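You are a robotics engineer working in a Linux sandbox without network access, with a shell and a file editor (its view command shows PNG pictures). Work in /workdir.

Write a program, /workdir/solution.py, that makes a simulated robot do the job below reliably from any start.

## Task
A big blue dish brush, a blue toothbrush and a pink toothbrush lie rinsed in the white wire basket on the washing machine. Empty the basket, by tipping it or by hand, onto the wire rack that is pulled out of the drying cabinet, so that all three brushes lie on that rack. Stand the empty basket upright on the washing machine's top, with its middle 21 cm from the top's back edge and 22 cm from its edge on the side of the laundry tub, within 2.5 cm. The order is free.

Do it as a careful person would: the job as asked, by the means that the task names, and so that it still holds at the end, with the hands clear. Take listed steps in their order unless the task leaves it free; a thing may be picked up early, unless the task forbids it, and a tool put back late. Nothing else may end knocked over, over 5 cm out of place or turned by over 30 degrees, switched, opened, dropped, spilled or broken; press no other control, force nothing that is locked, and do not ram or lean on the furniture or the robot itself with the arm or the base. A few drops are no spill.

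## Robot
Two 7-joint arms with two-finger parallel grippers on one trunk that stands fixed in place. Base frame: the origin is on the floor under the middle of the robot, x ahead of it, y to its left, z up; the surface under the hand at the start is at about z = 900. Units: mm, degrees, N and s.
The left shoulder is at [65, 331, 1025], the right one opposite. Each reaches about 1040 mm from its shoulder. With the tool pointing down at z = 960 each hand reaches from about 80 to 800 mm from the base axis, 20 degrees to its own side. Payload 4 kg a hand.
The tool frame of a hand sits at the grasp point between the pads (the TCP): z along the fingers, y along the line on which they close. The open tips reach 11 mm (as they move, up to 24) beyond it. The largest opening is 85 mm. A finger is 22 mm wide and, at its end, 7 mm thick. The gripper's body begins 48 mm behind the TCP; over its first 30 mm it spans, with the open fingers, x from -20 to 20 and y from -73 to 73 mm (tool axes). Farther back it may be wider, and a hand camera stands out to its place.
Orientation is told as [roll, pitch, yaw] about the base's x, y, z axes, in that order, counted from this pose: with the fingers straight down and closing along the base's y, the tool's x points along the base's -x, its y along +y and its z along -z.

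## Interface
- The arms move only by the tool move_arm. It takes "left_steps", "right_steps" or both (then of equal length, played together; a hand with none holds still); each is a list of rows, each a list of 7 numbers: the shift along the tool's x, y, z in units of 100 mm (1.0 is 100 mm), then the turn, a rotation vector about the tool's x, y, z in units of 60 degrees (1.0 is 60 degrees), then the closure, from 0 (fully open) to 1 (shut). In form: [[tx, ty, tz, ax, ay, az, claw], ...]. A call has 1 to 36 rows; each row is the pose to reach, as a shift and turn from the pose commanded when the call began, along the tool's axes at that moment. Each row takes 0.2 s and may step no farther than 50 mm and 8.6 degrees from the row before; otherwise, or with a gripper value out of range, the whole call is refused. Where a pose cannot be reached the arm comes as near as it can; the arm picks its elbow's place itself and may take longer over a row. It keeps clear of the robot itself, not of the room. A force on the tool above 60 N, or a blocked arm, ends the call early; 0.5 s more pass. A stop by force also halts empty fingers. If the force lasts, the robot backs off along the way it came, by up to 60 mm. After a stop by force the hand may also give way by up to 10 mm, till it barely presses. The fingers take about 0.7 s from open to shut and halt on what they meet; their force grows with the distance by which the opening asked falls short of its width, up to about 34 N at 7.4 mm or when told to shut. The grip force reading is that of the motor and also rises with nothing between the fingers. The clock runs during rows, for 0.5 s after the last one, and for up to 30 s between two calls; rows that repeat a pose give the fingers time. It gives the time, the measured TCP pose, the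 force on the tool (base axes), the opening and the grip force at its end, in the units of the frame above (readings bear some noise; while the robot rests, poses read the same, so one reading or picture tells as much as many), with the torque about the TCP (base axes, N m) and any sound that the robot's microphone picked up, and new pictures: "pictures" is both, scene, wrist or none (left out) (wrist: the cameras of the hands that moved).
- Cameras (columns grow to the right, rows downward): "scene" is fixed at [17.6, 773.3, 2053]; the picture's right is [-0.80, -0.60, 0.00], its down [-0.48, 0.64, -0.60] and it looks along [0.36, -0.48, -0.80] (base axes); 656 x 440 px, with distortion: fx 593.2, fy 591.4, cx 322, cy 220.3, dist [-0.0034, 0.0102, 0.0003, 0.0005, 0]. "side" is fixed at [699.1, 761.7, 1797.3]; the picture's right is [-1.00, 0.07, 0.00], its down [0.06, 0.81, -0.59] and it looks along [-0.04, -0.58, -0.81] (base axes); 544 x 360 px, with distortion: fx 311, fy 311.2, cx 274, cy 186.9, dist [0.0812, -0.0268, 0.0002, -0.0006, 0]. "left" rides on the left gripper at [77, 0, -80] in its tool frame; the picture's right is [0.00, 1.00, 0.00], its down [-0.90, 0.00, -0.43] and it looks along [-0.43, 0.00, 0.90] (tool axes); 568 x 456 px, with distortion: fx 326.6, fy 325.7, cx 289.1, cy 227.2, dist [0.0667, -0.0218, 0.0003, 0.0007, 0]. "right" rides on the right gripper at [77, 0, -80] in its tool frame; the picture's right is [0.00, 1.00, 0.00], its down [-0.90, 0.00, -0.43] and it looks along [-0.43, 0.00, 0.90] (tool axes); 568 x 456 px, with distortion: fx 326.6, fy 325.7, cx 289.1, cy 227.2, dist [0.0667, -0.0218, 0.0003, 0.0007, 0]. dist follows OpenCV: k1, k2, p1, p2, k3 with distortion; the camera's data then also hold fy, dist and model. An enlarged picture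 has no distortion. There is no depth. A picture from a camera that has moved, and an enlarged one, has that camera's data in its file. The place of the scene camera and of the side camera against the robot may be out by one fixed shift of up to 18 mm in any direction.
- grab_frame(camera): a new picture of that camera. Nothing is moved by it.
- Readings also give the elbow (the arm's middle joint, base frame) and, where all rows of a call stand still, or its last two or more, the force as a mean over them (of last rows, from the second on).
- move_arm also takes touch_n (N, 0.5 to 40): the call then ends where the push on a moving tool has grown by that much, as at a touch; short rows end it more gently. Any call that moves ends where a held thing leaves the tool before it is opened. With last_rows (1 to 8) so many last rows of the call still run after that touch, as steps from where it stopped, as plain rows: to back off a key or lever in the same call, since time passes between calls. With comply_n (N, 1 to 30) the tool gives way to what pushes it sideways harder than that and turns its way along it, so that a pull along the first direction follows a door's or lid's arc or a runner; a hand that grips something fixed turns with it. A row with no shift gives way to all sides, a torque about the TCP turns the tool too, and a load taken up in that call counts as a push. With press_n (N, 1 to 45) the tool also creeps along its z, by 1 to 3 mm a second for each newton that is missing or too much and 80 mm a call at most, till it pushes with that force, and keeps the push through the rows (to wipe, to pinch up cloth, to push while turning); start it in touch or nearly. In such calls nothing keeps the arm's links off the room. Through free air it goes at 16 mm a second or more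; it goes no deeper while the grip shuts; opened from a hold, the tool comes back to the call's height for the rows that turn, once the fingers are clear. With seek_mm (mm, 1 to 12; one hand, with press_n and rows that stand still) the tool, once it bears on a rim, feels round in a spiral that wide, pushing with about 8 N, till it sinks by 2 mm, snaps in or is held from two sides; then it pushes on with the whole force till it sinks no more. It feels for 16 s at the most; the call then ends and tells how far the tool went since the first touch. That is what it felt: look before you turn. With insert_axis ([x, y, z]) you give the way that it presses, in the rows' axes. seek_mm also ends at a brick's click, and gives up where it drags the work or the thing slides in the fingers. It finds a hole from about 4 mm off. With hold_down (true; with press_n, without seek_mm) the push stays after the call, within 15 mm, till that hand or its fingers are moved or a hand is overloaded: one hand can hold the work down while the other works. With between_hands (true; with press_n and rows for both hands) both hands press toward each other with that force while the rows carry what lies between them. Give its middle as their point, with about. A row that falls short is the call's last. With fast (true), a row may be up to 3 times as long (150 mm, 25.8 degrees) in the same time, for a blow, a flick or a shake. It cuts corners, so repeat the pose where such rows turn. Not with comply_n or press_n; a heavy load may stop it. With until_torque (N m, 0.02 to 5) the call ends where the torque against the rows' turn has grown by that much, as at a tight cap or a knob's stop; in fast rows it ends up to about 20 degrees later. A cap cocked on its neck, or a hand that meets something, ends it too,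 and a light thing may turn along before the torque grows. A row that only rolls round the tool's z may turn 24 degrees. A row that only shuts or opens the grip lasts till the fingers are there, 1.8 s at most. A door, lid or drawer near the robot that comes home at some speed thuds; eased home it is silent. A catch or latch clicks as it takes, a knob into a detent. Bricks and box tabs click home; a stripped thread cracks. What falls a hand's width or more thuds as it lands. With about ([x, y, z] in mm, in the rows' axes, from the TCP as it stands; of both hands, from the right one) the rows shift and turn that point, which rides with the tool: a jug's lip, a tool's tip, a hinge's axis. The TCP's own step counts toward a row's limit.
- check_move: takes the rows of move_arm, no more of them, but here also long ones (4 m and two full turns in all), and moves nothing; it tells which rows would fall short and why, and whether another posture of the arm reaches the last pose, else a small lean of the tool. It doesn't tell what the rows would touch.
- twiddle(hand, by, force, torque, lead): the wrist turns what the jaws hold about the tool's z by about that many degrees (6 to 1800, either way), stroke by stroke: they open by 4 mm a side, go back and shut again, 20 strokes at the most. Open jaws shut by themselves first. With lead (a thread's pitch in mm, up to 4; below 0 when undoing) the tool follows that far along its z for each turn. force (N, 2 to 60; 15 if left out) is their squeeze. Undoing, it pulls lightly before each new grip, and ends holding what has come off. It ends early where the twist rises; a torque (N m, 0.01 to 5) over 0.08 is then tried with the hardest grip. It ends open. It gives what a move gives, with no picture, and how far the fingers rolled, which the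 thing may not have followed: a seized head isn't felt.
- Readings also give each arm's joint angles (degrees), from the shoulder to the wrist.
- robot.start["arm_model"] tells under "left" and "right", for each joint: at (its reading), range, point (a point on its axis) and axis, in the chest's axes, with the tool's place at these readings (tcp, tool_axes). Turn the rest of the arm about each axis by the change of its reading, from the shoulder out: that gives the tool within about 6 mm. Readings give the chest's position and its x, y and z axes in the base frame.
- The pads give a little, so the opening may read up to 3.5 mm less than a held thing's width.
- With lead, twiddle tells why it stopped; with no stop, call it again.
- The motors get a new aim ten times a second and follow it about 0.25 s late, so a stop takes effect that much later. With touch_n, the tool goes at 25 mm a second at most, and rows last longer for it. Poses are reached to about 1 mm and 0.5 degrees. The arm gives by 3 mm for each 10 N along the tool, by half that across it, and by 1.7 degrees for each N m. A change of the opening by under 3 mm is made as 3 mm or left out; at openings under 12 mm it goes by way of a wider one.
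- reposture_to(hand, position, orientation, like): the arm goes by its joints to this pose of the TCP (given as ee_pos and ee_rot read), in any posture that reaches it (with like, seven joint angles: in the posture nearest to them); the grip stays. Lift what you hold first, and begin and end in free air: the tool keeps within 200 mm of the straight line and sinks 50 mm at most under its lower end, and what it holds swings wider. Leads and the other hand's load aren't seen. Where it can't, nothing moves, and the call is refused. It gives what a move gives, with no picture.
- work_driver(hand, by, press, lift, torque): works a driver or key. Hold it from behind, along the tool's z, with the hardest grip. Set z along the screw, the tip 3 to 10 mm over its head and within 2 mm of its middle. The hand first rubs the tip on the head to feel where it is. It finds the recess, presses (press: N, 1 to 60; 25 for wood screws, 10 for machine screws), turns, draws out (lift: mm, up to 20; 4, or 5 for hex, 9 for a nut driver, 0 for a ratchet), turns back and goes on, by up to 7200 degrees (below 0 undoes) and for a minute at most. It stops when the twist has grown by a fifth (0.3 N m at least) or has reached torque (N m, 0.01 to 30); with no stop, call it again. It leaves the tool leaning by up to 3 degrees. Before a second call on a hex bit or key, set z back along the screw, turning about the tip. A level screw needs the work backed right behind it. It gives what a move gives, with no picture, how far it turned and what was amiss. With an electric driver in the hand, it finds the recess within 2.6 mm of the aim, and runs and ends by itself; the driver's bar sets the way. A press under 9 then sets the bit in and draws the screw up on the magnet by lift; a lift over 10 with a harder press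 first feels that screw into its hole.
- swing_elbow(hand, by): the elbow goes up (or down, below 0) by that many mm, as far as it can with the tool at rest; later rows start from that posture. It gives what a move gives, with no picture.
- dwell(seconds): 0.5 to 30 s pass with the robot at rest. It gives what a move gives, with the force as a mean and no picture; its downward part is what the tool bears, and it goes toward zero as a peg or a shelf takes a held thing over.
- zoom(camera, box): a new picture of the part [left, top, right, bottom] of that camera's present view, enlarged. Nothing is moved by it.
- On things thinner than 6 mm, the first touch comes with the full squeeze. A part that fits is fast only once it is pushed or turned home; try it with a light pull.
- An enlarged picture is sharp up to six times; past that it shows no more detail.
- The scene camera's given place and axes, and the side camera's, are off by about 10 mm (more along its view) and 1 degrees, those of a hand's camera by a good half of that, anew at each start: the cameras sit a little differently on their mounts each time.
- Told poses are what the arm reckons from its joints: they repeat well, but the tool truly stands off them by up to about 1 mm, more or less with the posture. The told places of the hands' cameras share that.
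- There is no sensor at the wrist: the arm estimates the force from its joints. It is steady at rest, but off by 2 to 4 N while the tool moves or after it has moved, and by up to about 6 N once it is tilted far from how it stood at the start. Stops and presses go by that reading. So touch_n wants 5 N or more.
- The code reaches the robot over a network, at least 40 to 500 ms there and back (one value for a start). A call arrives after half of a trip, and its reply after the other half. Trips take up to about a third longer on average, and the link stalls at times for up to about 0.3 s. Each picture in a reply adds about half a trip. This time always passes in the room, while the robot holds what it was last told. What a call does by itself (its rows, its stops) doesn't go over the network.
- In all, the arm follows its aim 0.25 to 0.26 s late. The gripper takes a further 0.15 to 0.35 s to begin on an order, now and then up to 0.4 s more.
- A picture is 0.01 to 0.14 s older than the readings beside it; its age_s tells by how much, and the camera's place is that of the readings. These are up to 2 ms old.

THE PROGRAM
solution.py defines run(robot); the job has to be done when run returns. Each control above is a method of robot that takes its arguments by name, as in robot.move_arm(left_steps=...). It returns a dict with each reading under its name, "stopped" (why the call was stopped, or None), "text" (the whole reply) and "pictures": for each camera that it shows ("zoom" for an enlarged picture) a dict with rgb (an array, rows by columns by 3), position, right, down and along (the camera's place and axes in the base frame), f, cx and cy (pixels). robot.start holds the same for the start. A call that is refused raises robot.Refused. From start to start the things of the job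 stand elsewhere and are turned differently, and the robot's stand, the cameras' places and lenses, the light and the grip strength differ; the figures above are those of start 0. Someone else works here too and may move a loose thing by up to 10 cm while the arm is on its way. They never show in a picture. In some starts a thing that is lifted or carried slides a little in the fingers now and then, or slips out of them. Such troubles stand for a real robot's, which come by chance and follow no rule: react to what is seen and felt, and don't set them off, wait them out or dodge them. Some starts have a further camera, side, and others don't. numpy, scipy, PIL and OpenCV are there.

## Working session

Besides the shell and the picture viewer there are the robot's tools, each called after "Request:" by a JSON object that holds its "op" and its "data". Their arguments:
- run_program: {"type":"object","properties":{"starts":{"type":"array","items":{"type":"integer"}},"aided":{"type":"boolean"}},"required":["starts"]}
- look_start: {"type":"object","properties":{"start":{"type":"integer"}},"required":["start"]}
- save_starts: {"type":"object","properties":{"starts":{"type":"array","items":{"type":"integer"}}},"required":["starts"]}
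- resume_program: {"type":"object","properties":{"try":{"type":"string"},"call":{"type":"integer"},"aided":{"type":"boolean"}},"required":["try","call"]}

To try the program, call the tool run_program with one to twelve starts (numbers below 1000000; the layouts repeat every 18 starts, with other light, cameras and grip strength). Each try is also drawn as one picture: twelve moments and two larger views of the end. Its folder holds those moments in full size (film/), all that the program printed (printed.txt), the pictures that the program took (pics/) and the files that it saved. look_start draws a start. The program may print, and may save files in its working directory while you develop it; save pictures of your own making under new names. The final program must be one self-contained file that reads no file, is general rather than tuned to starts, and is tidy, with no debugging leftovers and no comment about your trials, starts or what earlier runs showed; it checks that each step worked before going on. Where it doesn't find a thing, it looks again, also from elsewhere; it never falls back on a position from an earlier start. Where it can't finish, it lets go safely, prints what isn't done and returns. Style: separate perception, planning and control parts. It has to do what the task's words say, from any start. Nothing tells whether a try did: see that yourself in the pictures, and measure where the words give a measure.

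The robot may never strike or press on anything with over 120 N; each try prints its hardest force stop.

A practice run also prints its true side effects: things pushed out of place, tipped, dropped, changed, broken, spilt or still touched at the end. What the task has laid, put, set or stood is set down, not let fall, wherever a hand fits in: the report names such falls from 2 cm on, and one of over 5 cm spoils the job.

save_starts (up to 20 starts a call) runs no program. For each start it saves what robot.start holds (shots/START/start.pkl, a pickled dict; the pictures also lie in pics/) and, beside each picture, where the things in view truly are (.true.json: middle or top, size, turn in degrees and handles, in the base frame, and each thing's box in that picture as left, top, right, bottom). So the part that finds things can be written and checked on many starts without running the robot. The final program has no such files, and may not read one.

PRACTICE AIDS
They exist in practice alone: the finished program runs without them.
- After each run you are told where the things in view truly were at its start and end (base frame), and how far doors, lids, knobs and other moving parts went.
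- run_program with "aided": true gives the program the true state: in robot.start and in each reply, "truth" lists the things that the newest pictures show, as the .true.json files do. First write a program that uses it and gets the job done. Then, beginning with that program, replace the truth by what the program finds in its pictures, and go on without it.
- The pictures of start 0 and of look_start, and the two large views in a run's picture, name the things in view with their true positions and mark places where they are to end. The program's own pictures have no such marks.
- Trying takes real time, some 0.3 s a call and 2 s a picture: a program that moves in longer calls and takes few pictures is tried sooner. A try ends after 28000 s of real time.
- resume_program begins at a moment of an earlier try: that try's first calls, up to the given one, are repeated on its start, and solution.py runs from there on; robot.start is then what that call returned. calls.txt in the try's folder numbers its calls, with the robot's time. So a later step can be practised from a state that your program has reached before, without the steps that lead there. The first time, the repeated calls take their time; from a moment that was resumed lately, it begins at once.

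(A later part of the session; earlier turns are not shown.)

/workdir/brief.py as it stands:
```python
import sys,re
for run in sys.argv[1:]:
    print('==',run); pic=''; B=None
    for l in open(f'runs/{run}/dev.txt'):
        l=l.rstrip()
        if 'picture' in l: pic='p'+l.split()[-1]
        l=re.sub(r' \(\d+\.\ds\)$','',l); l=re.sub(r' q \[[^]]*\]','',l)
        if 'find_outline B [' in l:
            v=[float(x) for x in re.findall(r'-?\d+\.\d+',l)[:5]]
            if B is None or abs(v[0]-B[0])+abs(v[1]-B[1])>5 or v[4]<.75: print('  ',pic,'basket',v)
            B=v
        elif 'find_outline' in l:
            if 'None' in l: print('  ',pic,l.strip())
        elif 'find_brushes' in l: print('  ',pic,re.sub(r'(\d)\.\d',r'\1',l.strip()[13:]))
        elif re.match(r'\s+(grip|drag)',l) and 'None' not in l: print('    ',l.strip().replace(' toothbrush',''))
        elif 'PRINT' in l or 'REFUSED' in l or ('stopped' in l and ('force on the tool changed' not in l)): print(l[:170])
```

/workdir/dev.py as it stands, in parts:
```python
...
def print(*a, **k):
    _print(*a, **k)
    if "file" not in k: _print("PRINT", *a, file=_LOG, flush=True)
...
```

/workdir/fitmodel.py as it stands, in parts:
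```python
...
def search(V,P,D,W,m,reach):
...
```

```bash
cd /workdir; for s in 36 39 52; do echo == $s; grep -B2 -E "TEST DROP|left the fingers" runs/030_start$s/dev.txt | grep -v "^--" >/dev/null; python3 - $s <<'E'
import sys,re
L=open(f'runs/030_start{sys.argv[1]}/dev.txt').read().splitlines()
for i,l in enumerate(L):
    c=lambda l:re.sub(r'(\d)\.\d',r'\1',re.sub(r' F \[.*?\] q \[.*?\]','',l))[:125]
    if re.match(r'\s+grip',l) and 'None' not in l and re.match(r'\d',L[i+1]): print(c(l))
    if 'laying_pose' in l:
        j=i+1
        print('   shut w',re.search(r' w ([\d.]+)',L[i-1]).group(1),'z',re.search(r'([\d.]+)\] \[',L[i-1]).group(1))
        while re.match(r'\d+ move',L[j]) and ' w 8' not in L[j][:200].split('F')[0][-9:]: j+=1
        print('     ',c(L[j-2])); print('     ',c(L[j-1]))
        while 'find_brushes' not in L[j]: j+=1
        print('     ',c(L[j]))
E
done
```

```text
== 36
    grip dish brush [731, 395, 881] z[-0, 0, -09] face 0 merit 8 (0s)
   shut w 19.2 z 881.6
      24 move 36  t 73 [296, -315, 1123] [-6, 34, 90] w 19 
      25 move 1  t 75 [296, -316, 1123] [-6, 34, 90] w 35 
          find_brushes  (0s)
    grip pink toothbrush [654, 334, 880] z[0, -05, -1] face 1 merit 7 (0s)
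   shut w 14.8 z 881.1
      47 move 31  t 124 [368, -298, 1163] [2, 35, 90] w 14 
      48 move 1  t 126 [367, -299, 1161] [3, 35, 90] w 26 
          find_brushes pink [374, -335, 901] -87 (0s)
    grip blue toothbrush [734, 353, 879] z[0, 0, -1] face 2 merit 9 (0s)
   shut w 15.2 z 880.2
      65 move 3  t 167 [419, -288, 1035] [-0, 27, 90] w 15 
      66 move 1  t 169 [419, -288, 1033] [-0, 27, 90] w 26 
          find_brushes pink [374, -334, 901] -87 | blue [425, -304, 901] -93 (0s)
    grip pink toothbrush [374, -339, 927] z[01, -06, -07] face -87 merit 6 (0s)
   shut w 10.8 z 926.7
      92 move 14 T t 224 [367, -220, 926] [-0, 15, 89] w 10 stopped in row 12 (left hand): the force on the tool changed
      93 move 1  t 226 [367, -220, 926] [-0, 15, 89] w 26 
          find_brushes pink [366, -212, 901] -90 | blue [426, -302, 901] -93 (0s)
    grip blue toothbrush [426, -307, 927] z[-02, -06, -07] face -94 merit 6 (0s)
   shut w 14.8 z 926.7
      118 move 13 T t 278 [419, -219, 926] [0, 14, 89] w 14 stopped in row 11 (left hand): the force on the tool changed
      119 move 1  t 279 [419, -219, 926] [0, 14, 89] w 26 
          find_brushes pink [366, -213, 901] -90 | blue [418, -214, 901] -89 (0s)
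== 39
    grip dish brush [695, 206, 881] z[-0, 0, -09] face 1 merit 8 (0s)
   shut w 19.1 z 881.3
      24 move 34  t 78 [254, -340, 1162] [-6, 34, 91] w 0 stopped in row 33 (left hand): the held thing left the tool;
      25 move 1  t 80 [254, -341, 1162] [-6, 34, 91] w 36 
          find_brushes  (0s)
    grip pink toothbrush [617, 146, 880] z[0, -05, -1] face 2 merit 7 (0s)
   shut w 15.2 z 880.5
      48 move 30  t 137 [323, -350, 1163] [2, 35, 90] w 14 
      49 move 1  t 139 [323, -350, 1161] [2, 35, 90] w 26 
          find_brushes pink [321, -379, 901] -91 (0s)
    grip blue toothbrush [709, 167, 879] z[0, 0, -1] face 3 merit 9 (0s)
   shut w 14.7 z 879.8
      68 move 4  t 189 [365, -348, 1032] [0, 27, 90] w 14 
      69 move 1  t 191 [365, -348, 1033] [0, 27, 90] w 26 
          find_brushes pink [321, -379, 901] -91 | blue [368, -346, 901] -90 (0s)
    grip pink toothbrush [320, -383, 927] z[05, -06, -06] face -92 merit 6 (0s)
   shut w 14.7 z 926.6
      95 move 13 T t 255 [315, -269, 926] [-3, 15, 89] w 14 stopped in row 13 (left hand): the force on the tool changed
      96 move 1  t 257 [315, -269, 926] [-3, 14, 89] w 27 
          find_brushes pink [317, -264, 901] -88 | blue [368, -348, 901] 86 (0s)
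    grip blue toothbrush [368, -351, 926] z[0, -06, -07] face -89 merit 6 (0s)
   shut w 14.7 z 925.9
      121 move 15 T t 315 [373, -269, 925] [-0, 15, 90] w 14 stopped in row 13 (left hand): the force on the tool changed
      122 move 1  t 316 [373, -269, 925] [0, 14, 90] w 27 
          find_brushes pink [317, -264, 901] -88 | blue [374, -265, 901] -90 (1s)
== 52
    grip dish brush [706, 219, 881] z[-0, 0, -09] face 0 merit 8 (0s)
   shut w 19.1 z 880.8
      25 move 33  t 71 [706, 220, 1064] [-4, 9, -179] w 0 stopped in row 5 (left hand): the held thing left the tool; 
      26 move 1  t 73 [706, 220, 1064] [-4, 9, -179] w 34 
          find_brushes dish [666, 224, 856] 11 | pink [638, 165, 856] -1 | blue [709, 188, 856] 0 (1s)
    grip dish brush [671, 224, 881] z[-02, 0, -09] face 11 merit 7 (0s)
   shut w 23.7 z 883.2
      40 move 36  t 107 [296, -266, 1124] [-6, 35, 89] w 23 
      41 move 1  t 108 [297, -265, 1124] [-6, 35, 89] w 35 
          find_brushes  (1s)
    grip pink toothbrush [628, 165, 880] z[0, -05, -1] face 0 merit 7 (0s)
   shut w 15.2 z 880.2
      61 move 30  t 151 [628, 166, 1033] [3, 0, 179] w 0 stopped in row 5 (left hand): the held thing left the tool; 
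      62 move 1  t 152 [628, 166, 1034] [3, 0, 179] w 28 
          find_brushes pink [618, 169, 856] -3 | blue [709, 187, 856] -0 (0s)
    grip pink toothbrush [628, 168, 879] z[0, 0, -1] face -3 merit 9 (0s)
   shut w 14.7 z 879.4
      76 move 31  t 186 [370, -270, 1157] [0, 34, 90] w 14 
      77 move 1  t 188 [370, -270, 1156] [0, 34, 90] w 26 
          find_brushes pink [372, -273, 900] -85 (0s)
    grip blue toothbrush [719, 187, 879] z[0, 0, -1] face -1 merit 9 (0s)
   shut w 14.7 z 879.3
      98 move 36  t 232 [720, 187, 1135] [3, 18, 179] w 0 stopped in row 7 (left hand): the held thing left the tool; 
      99 move 1  t 233 [720, 187, 1135] [3, 18, 179] w 26 
          find_brushes blue [649, 187, 856] -2 (1s)
    grip blue toothbrush [659, 187, 879] z[0, 0, -1] face -3 merit 9 (0s)
   shut w 14.7 z 879.3
      113 move 36  t 270 [422, -268, 1111] [0, 34, 90] w 0 stopped in row 33 (left hand): the held thing left the tool;
      114 move 1  t 271 [422, -268, 1111] [0, 34, 90] w 26 
          find_brushes pink [373, -273, 900] -86 | blue [424, -205, 900] -82 (0s)
    grip dish brush [287, -316, 923] z[01, -09, -1] face -83 merit 8 (0s)
   shut w 19.6 z 924.9
      140 move 25  t 320 [285, -317, 1071] [-1, 14, 96] w 0 stopped in row 5 (left hand): the held thing left the tool; 
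      141 move 1  t 321 [286, -316, 1071] [-1, 14, 96] w 34 
          find_brushes pink [373, -273, 900] -88 | blue [425, -205, 900] -83 (1s)
    grip dish brush [291, -281, 923] z[0, 0, -1] face -78 merit 9 (0s)
   shut w 20.0 z 923.8
      168 move 25  t 380 [288, -282, 1110] [-2, 13, 101] w 0 stopped in row 7 (left hand): the held thing left the tool; 
      169 move 1  t 381 [288, -282, 1111] [-2, 13, 101] w 34 
          find_brushes pink [375, -273, 900] -88 | blue [427, -205, 900] -83 (1s)
    grip dish brush [250, -268, 923] z[0, 0, -1] face -69 merit 9 (0s)
   shut w 18.9 z 923.5
      194 move 14 T t 436 [297, -169, 926] [-0, 0, 89] w 17 stopped in row 9 (left hand): the force on the tool changed 
      195 move 1  t 438 [297, -170, 926] [0, 0, 90] w 35 
          find_brushes dish [301, -163, 900] 88 | pink [375, -273, 900] -86 | blue [426, -203, 900] -84 (0s)
    grip pink toothbrush [375, -281, 924] z[01, -09, -1] face -87 merit 8 (0s)
   shut w 14.5 z 924.4
      212 move 24  t 472 [375, -281, 1052] [-3, 13, 92] w 0 stopped in row 5 (left hand): the held thing left the tool; 
      213 move 1  t 473 [375, -281, 1052] [-3, 13, 92] w 26 
          find_brushes dish [302, -164, 900] 88 | pink [379, -252, 900] -89 | blue [427, -205, 900] -84 (1s)
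    grip pink toothbrush [378, -262, 924] z[05, -0, -1] face -94 merit 9 (0s)
   shut w 14.7 z 924.0
      231 move 24  t 510 [377, -261, 1113] [-10, 13, 84] w 0 stopped in row 7 (left hand): the held thing left the tool; 
      232 move 1  t 512 [377, -261, 1113] [-11, 13, 84] w 28 
          find_brushes dish [304, -163, 900] 88 | pink [382, -217, 900] -105 | blue [433, -203, 900] 99 (1s)
    grip pink toothbrush [379, -226, 923] z[0, 0, -1] face -106 merit 9 (0s)
   shut w 14.7 z 923.7
      252 move 13 T t 558 [378, -175, 923] [-0, -0, 89] w 14 stopped in row 11 (left hand): the force on the tool changed
      253 move 1  t 559 [378, -175, 923] [-0, -0, 89] w 27 
          find_brushes dish [305, -164, 900] 88 | pink [379, -165, 900] -89 | blue [434, -203, 900] 99 (1s)
    grip blue toothbrush [433, -194, 923] z[0, 0, -1] face -80 merit 9 (0s)
   shut w 15.2 z 923.7
      270 move 18  t 599 [435, -228, 1030] [-0, 27, 90] w 14 
      271 move 1  t 601 [435, -228, 1030] [-0, 27, 90] w 26 
          find_brushes dish [306, -162, 900] 88 | pink [380, -165, 900] -89 | blue [438, -253, 900] -91 (1s)
    grip blue toothbrush [437, -259, 925] z[05, -09, -09] face -91 merit 8 (0s)
   shut w 15.2 z 925.1
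      291 move 13 T t 647 [437, -174, 925] [-2, 5, 90] w 15 stopped in row 11 (left hand): the force on the tool changed
      292 move 1  t 648 [437, -174, 924] [-2, 5, 90] w 27 
          find_brushes dish [308, -164, 900] 88 | pink [382, -165, 900] -89 | blue [438, -165, 900] -91 (1s)
```

```bash
cd /workdir; python3 brief.py 030_start52 | grep -E "^   p[0-9]+" | grep -v basket | cut -c1-110 | sed -n 2,40p
```

```text
   p8 dish [666, 224, 856] 11 | pink [638, 165, 856] -1 | blue [709, 188, 856] 0
   p11 
   p12 
   p13 dish [286, -312, 900] -82
   p14 pink [638, 164, 856] 0 | blue [710, 186, 856] 2
   p17 pink [618, 169, 856] -3 | blue [709, 187, 856] -0
   p20 pink [372, -273, 900] -85
   p21 pink [373, -274, 900] -89
   p22 dish [286, -311, 900] -82 | pink [373, -274, 900] -87
   p23 blue [709, 188, 856] -0
   p26 blue [649, 187, 856] -2
   p29 pink [373, -273, 900] -86 | blue [424, -205, 900] -82
   p30 pink [372, -274, 900] -88 | blue [424, -205, 900] -82
   p31 dish [286, -311, 900] -82 | pink [373, -273, 900] -87 | blue [424, -204, 900] -82
   p32 
   p33 pink [373, -274, 900] -90 | blue [425, -204, 900] -82
   p34 pink [373, -274, 900] -89 | blue [424, -204, 900] -81
   p35 dish [286, -311, 900] -82 | pink [373, -274, 900] -87 | blue [424, -205, 900] -82
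   p38 pink [373, -273, 900] -88 | blue [425, -205, 900] -83
   p39 pink [373, -275, 900] -85 | blue [425, -205, 900] -81
   p40 dish [292, -287, 900] -78 | pink [374, -275, 900] -87 | blue [425, -205, 900] -82
   p41 
   p42 pink [373, -273, 900] -86 | blue [424, -205, 900] -82
   p43 pink [374, -275, 900] -86 | blue [425, -204, 900] -81
   p44 dish [292, -286, 900] 101 | pink [374, -273, 900] -87 | blue [425, -205, 900] -82
   p47 pink [375, -273, 900] -88 | blue [427, -205, 900] -83
   p48 dish [247, -265, 900] -69 | pink [374, -275, 900] -88 | blue [426, -205, 900] -82
   p49 
   p50 pink [375, -273, 900] -88 | blue [426, -203, 900] -84
   p51 dish [248, -264, 900] -69 | pink [375, -274, 900] -88 | blue [426, -204, 900] -82
   p54 dish [301, -163, 900] 88 | pink [375, -273, 900] -86 | blue [426, -203, 900] -84
   p55 
   p56 dish [301, -163, 900] 88 | pink [375, -273, 900] -86 | blue [426, -204, 900] 95
   p59 dish [302, -164, 900] 88 | pink [379, -252, 900] -89 | blue [427, -205, 900] -84
   p60 
   p61 dish [302, -164, 900] 88 | pink [380, -252, 900] -94 | blue [427, -206, 900] 95
   p64 dish [304, -163, 900] 88 | pink [382, -217, 900] -105 | blue [433, -203, 900] 99
   p65 
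   p66 dish [304, -163, 900] 88 | pink [382, -217, 900] -105 | blue [433, -204, 900] -84
```

```bash
cd /workdir && ls && cat build.sh && cat src/a_head.py && cat src/c_planning.py
```

```text
base.py
brief.py
build.sh
cam.py
dev.py
dump.py
ex1.py
ex2.py
ex3.py
ex4.py
final.py
fit.npy
fitmodel.py
kin.py
mont.py
pics
runs
shots
solution.py
src
start0
t10.py
t11.py
t12.py
t13.py
t14.py
t15.py
t16.py
t17.py
t18.py
t19.py
t2.py
t20.py
t3.py
t4.py
t5.py
t6.py
t7.py
t8.py
t9.py
t_fit.py
unused.py
v
vw.py
x1.py
x2.py
x3.py
x4.py
x5.py
x6.py
x7.py
x8.py
#!/bin/bash
cd /workdir; cat src/a_head.py src/b_perception.py src/c_planning.py src/d_control.py src/e_job.py > final.py
if [ "$1" = final ]; then cp final.py solution.py; else cat final.py dev.py $2 > solution.py; fi
python3 -m pyflakes final.py 2>/dev/null; python3 -c "import ast;ast.parse(open('solution.py').read())"; wc -l final.py
"""Empty the wire basket onto the drying rack by hand, then stand the basket at its place.

The left hand does the work and the looking; the right arm is folded out of its way.
Parts: shapes (the build of the things), perception, planning, control, and the job itself.
Units are mm, degrees and N, in the base frame unless said otherwise.
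"""
from dataclasses import dataclass, field, replace
from itertools import product, takewhile

import cv2
import numpy as np
from scipy.ndimage import map_coordinates
from scipy.spatial.transform import Rotation

# ======================================================================================
# Geometry and shapes
# ======================================================================================

UP = np.array([0.0, 0.0, 1.0])
FINGERS_DOWN = np.diag([-1.0, 1.0, -1.0])


def turn(axis, angle):
    return Rotation.from_rotvec(np.asarray(axis, float) * angle, degrees=True).as_matrix()


def heading(angle):
    return np.array([np.cos(np.radians(angle)), np.sin(np.radians(angle)), 0.0])


def bearing(vector):
    return float(np.degrees(np.arctan2(vector[1], vector[0])))


def wrap(angle, period=360.0):
    return (angle + period / 2) % period - period / 2


def tool_axes(facing, lean=0.0, toward=None):
    """Tool axes with the camera on the side `facing` and the fingers leaning `toward`."""
    toward = facing if toward is None else toward
    return turn(heading(toward - 90), lean) @ turn(UP, facing + 180) @ FINGERS_DOWN


@dataclass(frozen=True)
class Pose:
    """A pose of the tool."""
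    at: np.ndarray
    axes: np.ndarray

    @property
    def facing(self):
        return bearing(self.axes[:, 0])

    def shifted(self, by):
        return Pose(self.at + by, self.axes)

    def spun(self, angle):
        return Pose(self.at, turn(UP, angle) @ self.axes)

    def leaned(self, angle, toward):
        return Pose(self.at, turn(heading(toward - 90), angle) @ self.axes)

    def toward(self, other, share):
        """A pose on the way to another; the camera never swings through the robot's side."""
        spin = other.facing - self.facing
        tilt = Rotation.from_matrix(other.spun(-spin).axes @ self.axes.T).as_rotvec(degrees=True)
        return Pose(self.at + share * (other.at - self.at),
                    turn(tilt, share) @ self.axes).spun(share * spin)

    def gap(self, other):
        """The distance and the angle to another pose."""
        return (np.linalg.norm(other.at - self.at),
                np.degrees(Rotation.from_matrix(other.axes @ self.axes.T).magnitude()))

    def world(self, points):
        return self.at + np.asarray(points, float) @ self.axes.T


def in_steps(start, poses, step=40.0, step_angle=7.0):
    """The way from a pose through further poses, in short steps."""
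    steps = []
    for pose in poses:
        distance, angle = start.gap(pose)
        angle = max(angle, abs(pose.facing - start.facing))
        count = max(1, int(np.ceil(max(distance / step, angle / step_angle) - 0.05)))
        steps += [start.toward(pose, k / count) for k in range(1, count + 1)]
        start = pose
    return steps


@dataclass(frozen=True)
class Frame:
    """The place and turn of an upright thing."""
    x: float
    y: float
    z: float
    yaw: float

    @property
    def at(self):
        return np.array([self.x, self.y, self.z])

    def world(self, points):
        return self.at + np.asarray(points, float) @ turn(UP, self.yaw).T

    def local(self, points):
        return (np.asarray(points, float) - self.at) @ turn(UP, self.yaw)

    def child(self, point, yaw=0.0):
        return Frame(*self.world(point), wrap(self.yaw + yaw))

    def pose(self, point, facing, lean=0.0, toward=None):
        """A pose of the tool that is given in this frame."""
        return Pose(self.world(point), tool_axes(facing, lean, toward)).spun(self.yaw)

    def margin(self, points, half):
        """How far points lie inside a rectangle about this frame."""
        return (half - abs(self.local(points)[..., :2])).min(-1)


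class Outline:
    """Straight lines (start, end, thickness) that a thing shows, in its own frame.

    A line with a thickness is a wire; one without is an edge with the bright side on its left.
    """

    def __init__(self, lines, spacing):
        self.lines = [(np.array(a, float), np.array(b, float), t) for a, b, t in lines]
        self.wires = self.lines[0][2] > 0
        points, directions, thickness = [], [], []
        for start, end, thick in self.lines:
            length = np.linalg.norm(end - start)
            count = max(2, round(length / spacing))
            points.append(start + np.outer((np.arange(count) + 0.5) / count, end - start))
            directions += [(end - start) / length] * count
            thickness += [thick] * count
        self.points = np.vstack(points)
        self.directions = np.array(directions)
        self.thickness = np.array(thickness, float)
        self.radius = np.hypot(self.points[:, 0], self.points[:, 1]).max() + spacing

    def level_groups(self):
        """The level lines, grouped by height and direction."""
        groups = {}
        for start, end, _ in self.lines:
            if start[2] == end[2]:
                groups.setdefault((start[2], bearing(end - start)), []).append((start, end))
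        return groups


def wire_ring(half, height, corner, thickness):
    a, b = half
    sides = [side for s in (-1, 1) for side in (((corner - a, s * b), (a - corner, s * b)),
                                                ((s * a, corner - b), (s * a, b - corner)))]
    return [((*start, height), (*end, height), thickness) for start, end in sides]


# The basket, from the middle of its foot.
BASKET_HALF = np.array([180.0, 100.0])
BASKET_WALL = 3.5
BASKET_FLOOR = 6.0
BASKET_RIM = 153.0
BASKET_TOP = 170.0
BASKET_HANDLE = 14.0


def basket_outline():
    a, b = BASKET_HALF
    lines = wire_ring(BASKET_HALF, 2, 22, 5) + wire_ring(BASKET_HALF, BASKET_RIM, 22, 6)
    for y in (-65, -20, 25, 70):
        lines.append(((8 - a, y, 2), (a - 8, y, 2), 3))
        lines += [((s * a, y, 12), (s * a, y, BASKET_RIM - 6), 3) for s in (-1, 1)]
    for x in range(-140, 101, 60):
        lines.append(((x, 8 - b, 0), (x, b - 8, 0), 3))
        lines += [((x, s * b, 12), (x, s * b, BASKET_RIM - 6), 3) for s in (-1, 1)]
    return Outline(lines, 12)


# The rack, from the middle of its top.
RACK_HALF = np.array([250.0, 237.0])


def rack_outline():
    a, b = RACK_HALF
    lines = wire_ring(RACK_HALF, -2.5, 15, 6)
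    lines += [((5 - a, y, -2.5), (a - 5, y, -2.5), 5) for y in range(-163, 188, 50)]
    lines += [((x, 5 - b, -9), (x, b - 5, -9), 5) for x in (-83, 83)]
    return Outline(lines, 14)


# The washing machine, from the middle of its top: x to the back, y to the laundry tub.
# The drying cabinet stands flush with its front on the other side, a shelf hangs over its back.
WASHER_HALF = np.array([274.0, 298.0])
WASHER_HEIGHT = 850.0
SHELF_DEPTH = 260.0
SHELF_CLEAR = 470.0
RACK_NEAR = np.array([-355.0, -585.0, 50.0])
BASKET_GOAL = np.array([WASHER_HALF[0] - 210, WASHER_HALF[1] - 220, 0])


def washer_outline():
    corners = [(sx * WASHER_HALF[0], sy * WASHER_HALF[1], 0)
               for sx, sy in ((-1, -1), (1, -1), (1, 1), (-1, 1))]
    return Outline([(corners[i - 1], corners[i], 0) for i in range(4)], 12)


BASKET, RACK, WASHER = basket_outline(), rack_outline(), washer_outline()


@dataclass(frozen=True)
class Brush:
    """The build of a brush. Places count from the middle of its coloured part toward the head.

    `profile` gives the width at places from tail to head; `holds` are places to hold it by, the
    best first; `most_roll` is how far the hand may lean sideways while both fingers catch it.
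    """
    name: str
    colour: str
    coloured: float
    width: int
    handle_height: float
    top: float
    holds: tuple
    most_roll: int
    profile: tuple

    @property
    def tail(self):
        return self.profile[0][0]

    @property
    def head(self):
        return self.profile[-1][0]


TOOTHBRUSH = dict(width=15, handle_height=5, top=12, holds=(10, 20, 0, -10, -20), most_roll=6,
                  profile=((-62, 11), (-30, 15), (15, 15), (55, 8), (90, 8), (100, 13), (131, 13)))
PINK_BRUSH = Brush("pink toothbrush", "pink", coloured=65, **TOOTHBRUSH)
BLUE_BRUSH = Brush("blue toothbrush", "blue", coloured=52, **TOOTHBRUSH)
DISH_BRUSH = Brush("dish brush", "blue", coloured=250, width=22, handle_height=20, top=39,
                   holds=(5, 15, -5, 25, -15, 35, -25), most_roll=21,
                   profile=((-125, 20), (-50, 24), (65, 19), (80, 50), (125, 50)))
BRUSHES = (DISH_BRUSH, PINK_BRUSH, BLUE_BRUSH)


@dataclass(frozen=True)
class Lying:
    """A brush as it lies: the frame is on its support, with x toward the head."""
    brush: Brush
    frame: Frame

    def spine(self):
        places = np.linspace(self.brush.tail, self.brush.head, 25)
        return self.frame.world(np.outer(places, [1, 0, 0]))

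    def distance(self, points):
        """The level distance of points from the brush."""
        along, across, _ = self.frame.local(points).T
        beside = abs(across) - np.interp(along, *zip(*self.brush.profile)) / 2
        return np.maximum(beside, np.maximum(self.brush.tail - along, along - self.brush.head))


# The hand, in the tool frame.
FULL_OPENING = 85.0
FINGER_THICKNESS = 7.0
FINGER_HALF_WIDTH = 11.0
CAMERA_MOUNT = np.array([77.0, 0.0, -80.0])
CAMERA_TILT = 25.4


def tip_length(opening):
    """How far the finger tips reach beyond the TCP."""
    return np.sqrt(57.0 ** 2 - (opening / 2 - 5) ** 2) - 33


def taper(near, far, count=5):
    """Points on the edges between two rectangles (x from, x to, y from, y to, z)."""
    rows = np.linspace(near, far, count)
    return np.vstack([rows[:, [i, j, 4]] for i in (0, 1) for j in (2, 3)])


def finger_parts(opening):
    """The convex parts of both fingers."""
    gap, tip, knuckle = opening / 2, tip_length(opening), 59 + 0.165 * opening
    pad = (-FINGER_HALF_WIDTH, FINGER_HALF_WIDTH, gap, gap + FINGER_THICKNESS)
    joint = (-17, 17, gap, gap + 24, tip - 46)
    parts = [taper((*pad, tip), (-11, 11, gap, gap + 13, tip - 38)),
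             taper((-13, 13, gap, gap + 13, tip - 36), joint, 2),
             taper(joint, (-19, 19, 5, knuckle, -70), 7),
             taper((-19, 19, 5, knuckle, -70), (-19, 19, 5, knuckle, -84), 3)]
    return parts + [part * [1, -1, 1] for part in parts]


def hand_points(opening):
    """Points on the fingers, the body, its two boxes, the camera bar and the wrist."""
    boxes = [(-58, -33, -18, 18, -79, -122), (62, 98, -14, 14, -79, -119),
             (30, 75, -46, 46, -138, -171), (-38, 38, -16, 16, -90, -270),
             (-16, 16, -40, 40, -90, -270), (-27, 27, -27, 27, -90, -270),
             (-46, 46, -68, 68, -270, -350)]
    return np.vstack(finger_parts(opening)
                     + [taper((*box[:4], box[4]), (*box[:4], box[5]), 8) for box in boxes])




# ======================================================================================
# Planning
# ======================================================================================

ARM_REACH = 706.0
WRIST_LENGTH = 310.0
CABINET_OVERHANG = 22.0
OVER_WASHER = 260.0
OVER_RACK = 110.0
HANG_ROOM = 105.0
BEFORE_SHELF = 180.0
SLANT_LEAN = 35.0
SLANT_RUN = 95.0
SLANT_END = 35.0
FURNITURE_BERTH = 12.0
CORNER_BERTH = 190.0
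RACK_EDGE_MARGIN = 18.0
LANES = {DISH_BRUSH: -172, PINK_BRUSH: -100, BLUE_BRUSH: -48}
LANE_MIDDLE = 70.0
WORKING_PLACE = np.array([-95.0, 30.0, 0.0])
EASY_MERIT = 3.0
NEAR_MIDDLE = 35.0
DRAG_ROLL = 36

WORK_AREA = Frame(800, 300, WASHER_HEIGHT, 0)
SURVEY_POSES = [Pose(np.array(at), tool_axes(0, lean)) for at, lean in (
    ((430.0, 300.0, 1200.0), 50), ((390.0, 390.0, 1240.0), 55), ((390.0, 220.0, 1240.0), 45))]
SURVEY_JOINTS = [0, -15, 0, 105, 0, 40, 0]
PARK_POSE = Pose(np.array([230.0, -330.0, 1510.0]), tool_axes(180, 55, 0))
PARK_JOINTS = [0, -25, 0, 50, 0, 100, 170]


@dataclass
class Scene:
    """What has been seen of the room, and which brushes the hand has set down on the rack."""
    washer: Frame = None
    rack: Frame = None
    basket: Frame = None
    on_rack: dict = field(default_factory=dict)
    placed: set = field(default_factory=set)

    @property
    def corner(self):
        """The washer's front corner at the cabinet."""
        return self.washer.child([*-WASHER_HALF, 0])

    @property
    def goal(self):
        return self.washer.child(BASKET_GOAL)

    @property
    def working_place(self):
        """Where the hand has room and reach all over the basket."""
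        return self.washer.child(WORKING_PLACE)

    def basket_is_at(self, place, tolerance):
        return np.linalg.norm(self.basket.at - place.at) < tolerance

    def in_basket(self, point):
        return self.basket.margin(point, BASKET_HALF) > 0

    def on_rack_side(self, point):
        return self.corner.local(point)[1] < 0

    def is_laid(self, brush):
        return (brush in self.on_rack and
                self.rack.margin(self.on_rack[brush].spine(), RACK_HALF).min() > RACK_EDGE_MARGIN)

    def wanted(self):
        """The brushes that are still to be laid; one that only fell onto the rack is among them."""
        return [brush for brush in BRUSHES if not (brush in self.placed and self.is_laid(brush))]

    def furniture_clearance(self, points):
        """The least distance of points from the cabinet and the shelf."""
        x, y, z = self.corner.local(points).T
        cabinet = np.maximum(-CABINET_OVERHANG - x, y)
        shelf = np.maximum(2 * WASHER_HALF[0] - SHELF_DEPTH - x, SHELF_CLEAR - z)
        return min(cabinet.min(), shelf.min())

    def basket_clearance(self, points, inside):
        """The least distance from the basket's walls of points that belong in or outside it."""
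        x, _, z = self.basket.local(points).T
        margin = self.basket.margin(points, BASKET_HALF)
        at_end = abs(x) > BASKET_HALF[0] - 10
        beside = margin if inside else -margin - at_end * (z > BASKET_RIM - 10) * BASKET_HANDLE
        above = z - np.where(at_end, BASKET_TOP, BASKET_RIM)
        return (np.maximum(beside, above) - BASKET_WALL).min()


def brush_clearance(points, brushes):
    """The least distance of points from the brushes."""
    def clearance(lying):
        above = points[:, 2] - lying.frame.z - lying.brush.top
        return np.maximum(lying.distance(points), above).min()

    return min(map(clearance, brushes), default=np.inf)


def attitudes(lying, most_roll):
    """The pitch, roll and tool axes of hands that stand astride a brush."""
    rolls = range(-most_roll, most_roll + 1, 3)
    facings = [f for f in wrap(lying.frame.yaw + np.array([0, 180])) if -125 < f < 100]
    return [(pitch, roll, turn(heading(facing), roll) @ tool_axes(facing, pitch))
            for facing, pitch, roll in product(facings, range(-15, 26, 5), rolls)]


def tries_near(pose, failed):
    return sum(pose.gap(old)[0] < 8 for old in failed)


@dataclass(frozen=True)
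class Grip:
    """A way to take a brush: at `pose` the open finger tips just touch its support."""
    lying: Lying
    pose: Pose
    opening: float
    merit: float


@dataclass(frozen=True)
class Drag:
    """A way to draw a brush along: at `pose` the shut finger tips would just touch its support.

    The places of the poses in `path` count from there.
    """
    lying: Lying
    pose: Pose
    path: list


class Planner:
    """Chooses the poses of the left hand and the ways between them."""

    def __init__(self, scene, shoulder):
        self.scene, self.shoulder = scene, shoulder

    def reaches(self, pose):
        return np.linalg.norm(pose.world([0, 0, -WRIST_LENGTH]) - self.shoulder) <= ARM_REACH

    def within_reach(self, pose):
        """The pose, with the fingers leaning outward as far as the arm needs."""
        outward = bearing(pose.at - self.shoulder)
        leaning = (pose.leaned(angle, outward) for angle in np.arange(0, 40, 0.5))
        return next(filter(self.reaches, leaning), pose)

    def raised(self, pose):
        """The pose, lifted straight up if need be, clear of the basket or the rack."""
        scene = self.scene
        level = (scene.washer.z + RACK_NEAR[2] + OVER_RACK if scene.on_rack_side(pose.at)
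                 else scene.washer.z + OVER_WASHER)
        return pose.shifted(UP * max(level - pose.at[2], 0))

    def line(self, start, *poses, step=40.0):
        return [self.within_reach(pose) for pose in in_steps(start, poses, step)]

    def route(self, start, goal, higher=0.0):
        """The way up from a pose and round the cabinet's corner to above another."""
        corner = self.scene.corner
        first, last = self.raised(start), self.raised(goal)
        begin, end = (bearing(corner.local(pose.at)) % 360 for pose in (first, last))
        angles = sorted((a for a in (110, 150, 190) if min(begin, end) < a < max(begin, end)),
                        reverse=begin > end)
        arc = [Pose(corner.world(heading(angle) * CORNER_BERTH + UP * (OVER_WASHER + higher)),
                    first.toward(last, k / (len(angles) + 0.5)).axes)
               for k, angle in enumerate(angles, 1)]
        return self.line(start, first, *arc, last)

    def carry_route(self, start, goal):
        """The way with a brush to just over a pose, fit for one that hangs head down.

        It is high enough for that and ends on a slant backward, which folds such a brush level.
        """
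        def high(pose):
            beyond = max(self.scene.corner.local(pose.at)[0] - BEFORE_SHELF, 0)
            return self.raised(pose).shifted(UP * HANG_ROOM - backward * beyond)

        backward = heading(self.scene.washer.yaw)
        end = goal.shifted(UP * SLANT_END)
        slant = end.leaned(SLANT_LEAN, end.facing).shifted((UP + heading(end.facing)) * SLANT_RUN)
        return (self.line(start, self.raised(start), high(start))
                + self.route(high(start), high(slant), HANG_ROOM)
                + self.line(high(slant), slant) + self.line(slant, end, step=16))

    def rack_survey(self):
        corner = self.scene.corner
        return [corner.pose([-170, -60, 280], -75, 40), corner.pose([-170, -200, 230], 0, 15, -60),
                corner.pose([-170, -200, 230], -130, 10, -60),
                corner.pose([-230, -130, 300], -50, 35), corner.pose([-150, -30, 330], -100, 35)]

    def washer_overviews(self):
        corner = self.scene.corner
        return [corner.pose([130, 380, 330], 0, 45), corner.pose([-100, 300, 350], 0, 48),
                corner.pose([100, 190, 320], 0, 35), corner.pose([-40, 430, 320], -15, 25)]

    def rack_overviews(self):
        middle = self.scene.rack.world([-110, LANE_MIDDLE, 0])
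        return [self.view_over(middle), self.rack_survey()[0], *self.rack_survey()[3:]]

    def view_over(self, point):
        """A pose from which the camera looks down on a point, or as nearly as there is room."""
        corner = self.scene.corner
        x, y, _ = corner.local(point)
        if self.scene.on_rack_side(point):
            return corner.pose([min(x, -130), max(y + 60, -230), 310], -90, 25)
        return corner.pose([min(x - 60, 210), max(y, 115), 300], 0, 25)

    def has_room(self, pose, hand):
        return (self.reaches(pose)
                and self.scene.furniture_clearance(pose.world(hand)) > FURNITURE_BERTH)

    def grip(self, lying, others, failed):
        """The best grip on a brush, away from those that failed; None if the hand has no room."""
        brush, scene = lying.brush, self.scene
        opening = brush.width * 1.2 + 9
        hand, inside = hand_points(opening), scene.in_basket(lying.frame.at)
        grips = []
        for pitch, roll, axes in attitudes(lying, brush.most_roll):
            back = axes[:, 2] * (brush.handle_height + (hand @ axes[2]).min()) / -axes[2, 2]
            for place in brush.holds:
                pose = Pose(lying.frame.world([place, 0, brush.handle_height]) + back, axes)
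                points = pose.world(hand)
                wall = scene.basket_clearance(points, inside)
                if wall < 0 or not self.has_room(pose, hand):
                    continue
                merit = (min(wall, 6) + min(2 * brush_clearance(points, others), 4)
                         - 0.25 * abs(roll) - 0.2 * abs(pitch) - 0.08 * abs(place - brush.holds[0])
                         - 0.005 * abs(pose.facing + 45) - 4 * tries_near(pose, failed))
                grips.append(Grip(lying, pose, opening, merit))
        return max(grips, key=lambda grip: grip.merit, default=None)

    def drag(self, lying, failed):
        """How the shut fingers can draw a brush off the basket's wall, or None.

        Their lowest edge comes down behind the brush, or on its back where the gap is too narrow.
        """
        brush, scene, hand = lying.brush, self.scene, hand_points(0)
        to_middle = lying.frame.local(scene.basket.at)[1]
        if abs(to_middle) < NEAR_MIDDLE or not scene.in_basket(lying.frame.at):
            return None
        inward = heading(lying.frame.yaw + 90) * np.sign(to_middle)
        balance, choices = (brush.head + brush.tail) / 2, []
        for pitch, roll, axes in attitudes(lying, DRAG_ROLL):
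            heights = hand @ axes[2]
            edge = hand[heights < heights.min() + 0.5].mean(0)
            enough = brush.width / 2 + 3 + brush.handle_height * np.tan(np.radians(abs(roll) + 10))
            for shift in range(-45, 46, 15):
                pose = Pose(lying.frame.world([balance + shift, 0, 0]) - axes @ edge, axes)
                behind = min(scene.basket_clearance(pose.world(hand), True) - 1, enough)
                pose = pose.shifted(-inward * behind)
                if behind > -brush.width / 3 and self.has_room(pose, hand):
                    merit = (behind - enough - 0.1 * (abs(roll) + abs(pitch) + abs(shift))
                             - 3 * tries_near(pose, failed))
                    choices.append((merit, pose, edge, roll))
        if not choices:
            return None
        _, pose, edge, roll = max(choices, key=lambda choice: choice[0])
        path = self.drag_path(pose, edge, roll, inward * min(abs(to_middle) - 10, 80))
        return path and Drag(lying, pose, path)

    def drag_path(self, start, edge, roll, way):
        """Poses that take an edge of the fingers along a way, leaning less as the far wall nears.

        None if there is no room for the hand on that way.
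        """
        def room(pose):
            points = pose.world(hand)
            return min(self.scene.basket_clearance(points, True),
                       self.scene.furniture_clearance(points) - FURNITURE_BERTH)

        hand = hand_points(0)
        leans = [turn(heading(start.facing), -roll * share) @ start.axes
                 for share in np.linspace(0, 1, 11)]
        path = [max((Pose(point - axes @ edge, axes) for axes in leans), key=room)
                for point in start.world(edge) + np.outer(np.linspace(0.2, 1, 5), way)]
        return [pose.shifted(-start.at) for pose in path] if min(map(room, path)) > 0 else None

    def next_step(self, brushes, wanted, failed):
        """An easy grip on a wanted brush, else a fair one, else a drag, else any grip, or None."""
        loose, grips = [brushes[brush] for brush in wanted if brush in brushes], []
        for lying in loose:
            others = [other for other in brushes.values() if other is not lying]
            grip = self.grip(lying, others, failed)
            if grip and grip.merit > EASY_MERIT:
                return grip
            grips += [grip] if grip else []
        best = max(grips, key=lambda grip: grip.merit, default=None)
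        if best and best.merit > 0:
            return best
        return next(filter(None, (self.drag(lying, failed) for lying in loose)), best)

    def laying_pose(self, grip):
        """The pose that lays a gripped brush across the rack's bars, in its lane if it can."""
        scene, lying, brush = self.scene, grip.lying, grip.lying.brush
        others = [other for other in scene.on_rack.values() if other.brush is not brush]
        hand, held_at = hand_points(grip.opening), lying.frame.local(grip.pose.at)
        spin = scene.rack.yaw - 90 - grip.pose.facing
        yaw = 90 * np.sign(wrap(lying.frame.yaw + spin - scene.rack.yaw))
        choices = []
        for x, deeper in product(range(-200, 1, 4), (0, 40, 80)):
            frame = scene.rack.child([x, LANE_MIDDLE - deeper, 0], yaw)
            pose = Pose(frame.world(held_at), grip.pose.axes).spun(frame.yaw - lying.frame.yaw)
            points = pose.world(hand)
            room = min(brush_clearance(np.vstack([points, Lying(brush, frame).spine()]), others),
                       scene.furniture_clearance(points), 20)
            merit = room - 10 * (not self.reaches(pose)) - 0.05 * (abs(x - LANES[brush]) + deeper)
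            choices.append((merit, pose))
        return self.within_reach(max(choices, key=lambda choice: choice[0])[1])

    def basket_grip(self, basket):
        """The pose that holds a basket by the rim of its long wall on the tub's side."""
        washer = self.scene.washer
        square = replace(basket, z=washer.z, yaw=washer.yaw + wrap(basket.yaw - washer.yaw, 180))
        return square.pose([-8, BASKET_HALF[1], BASKET_RIM - 11], 0, 38)
```

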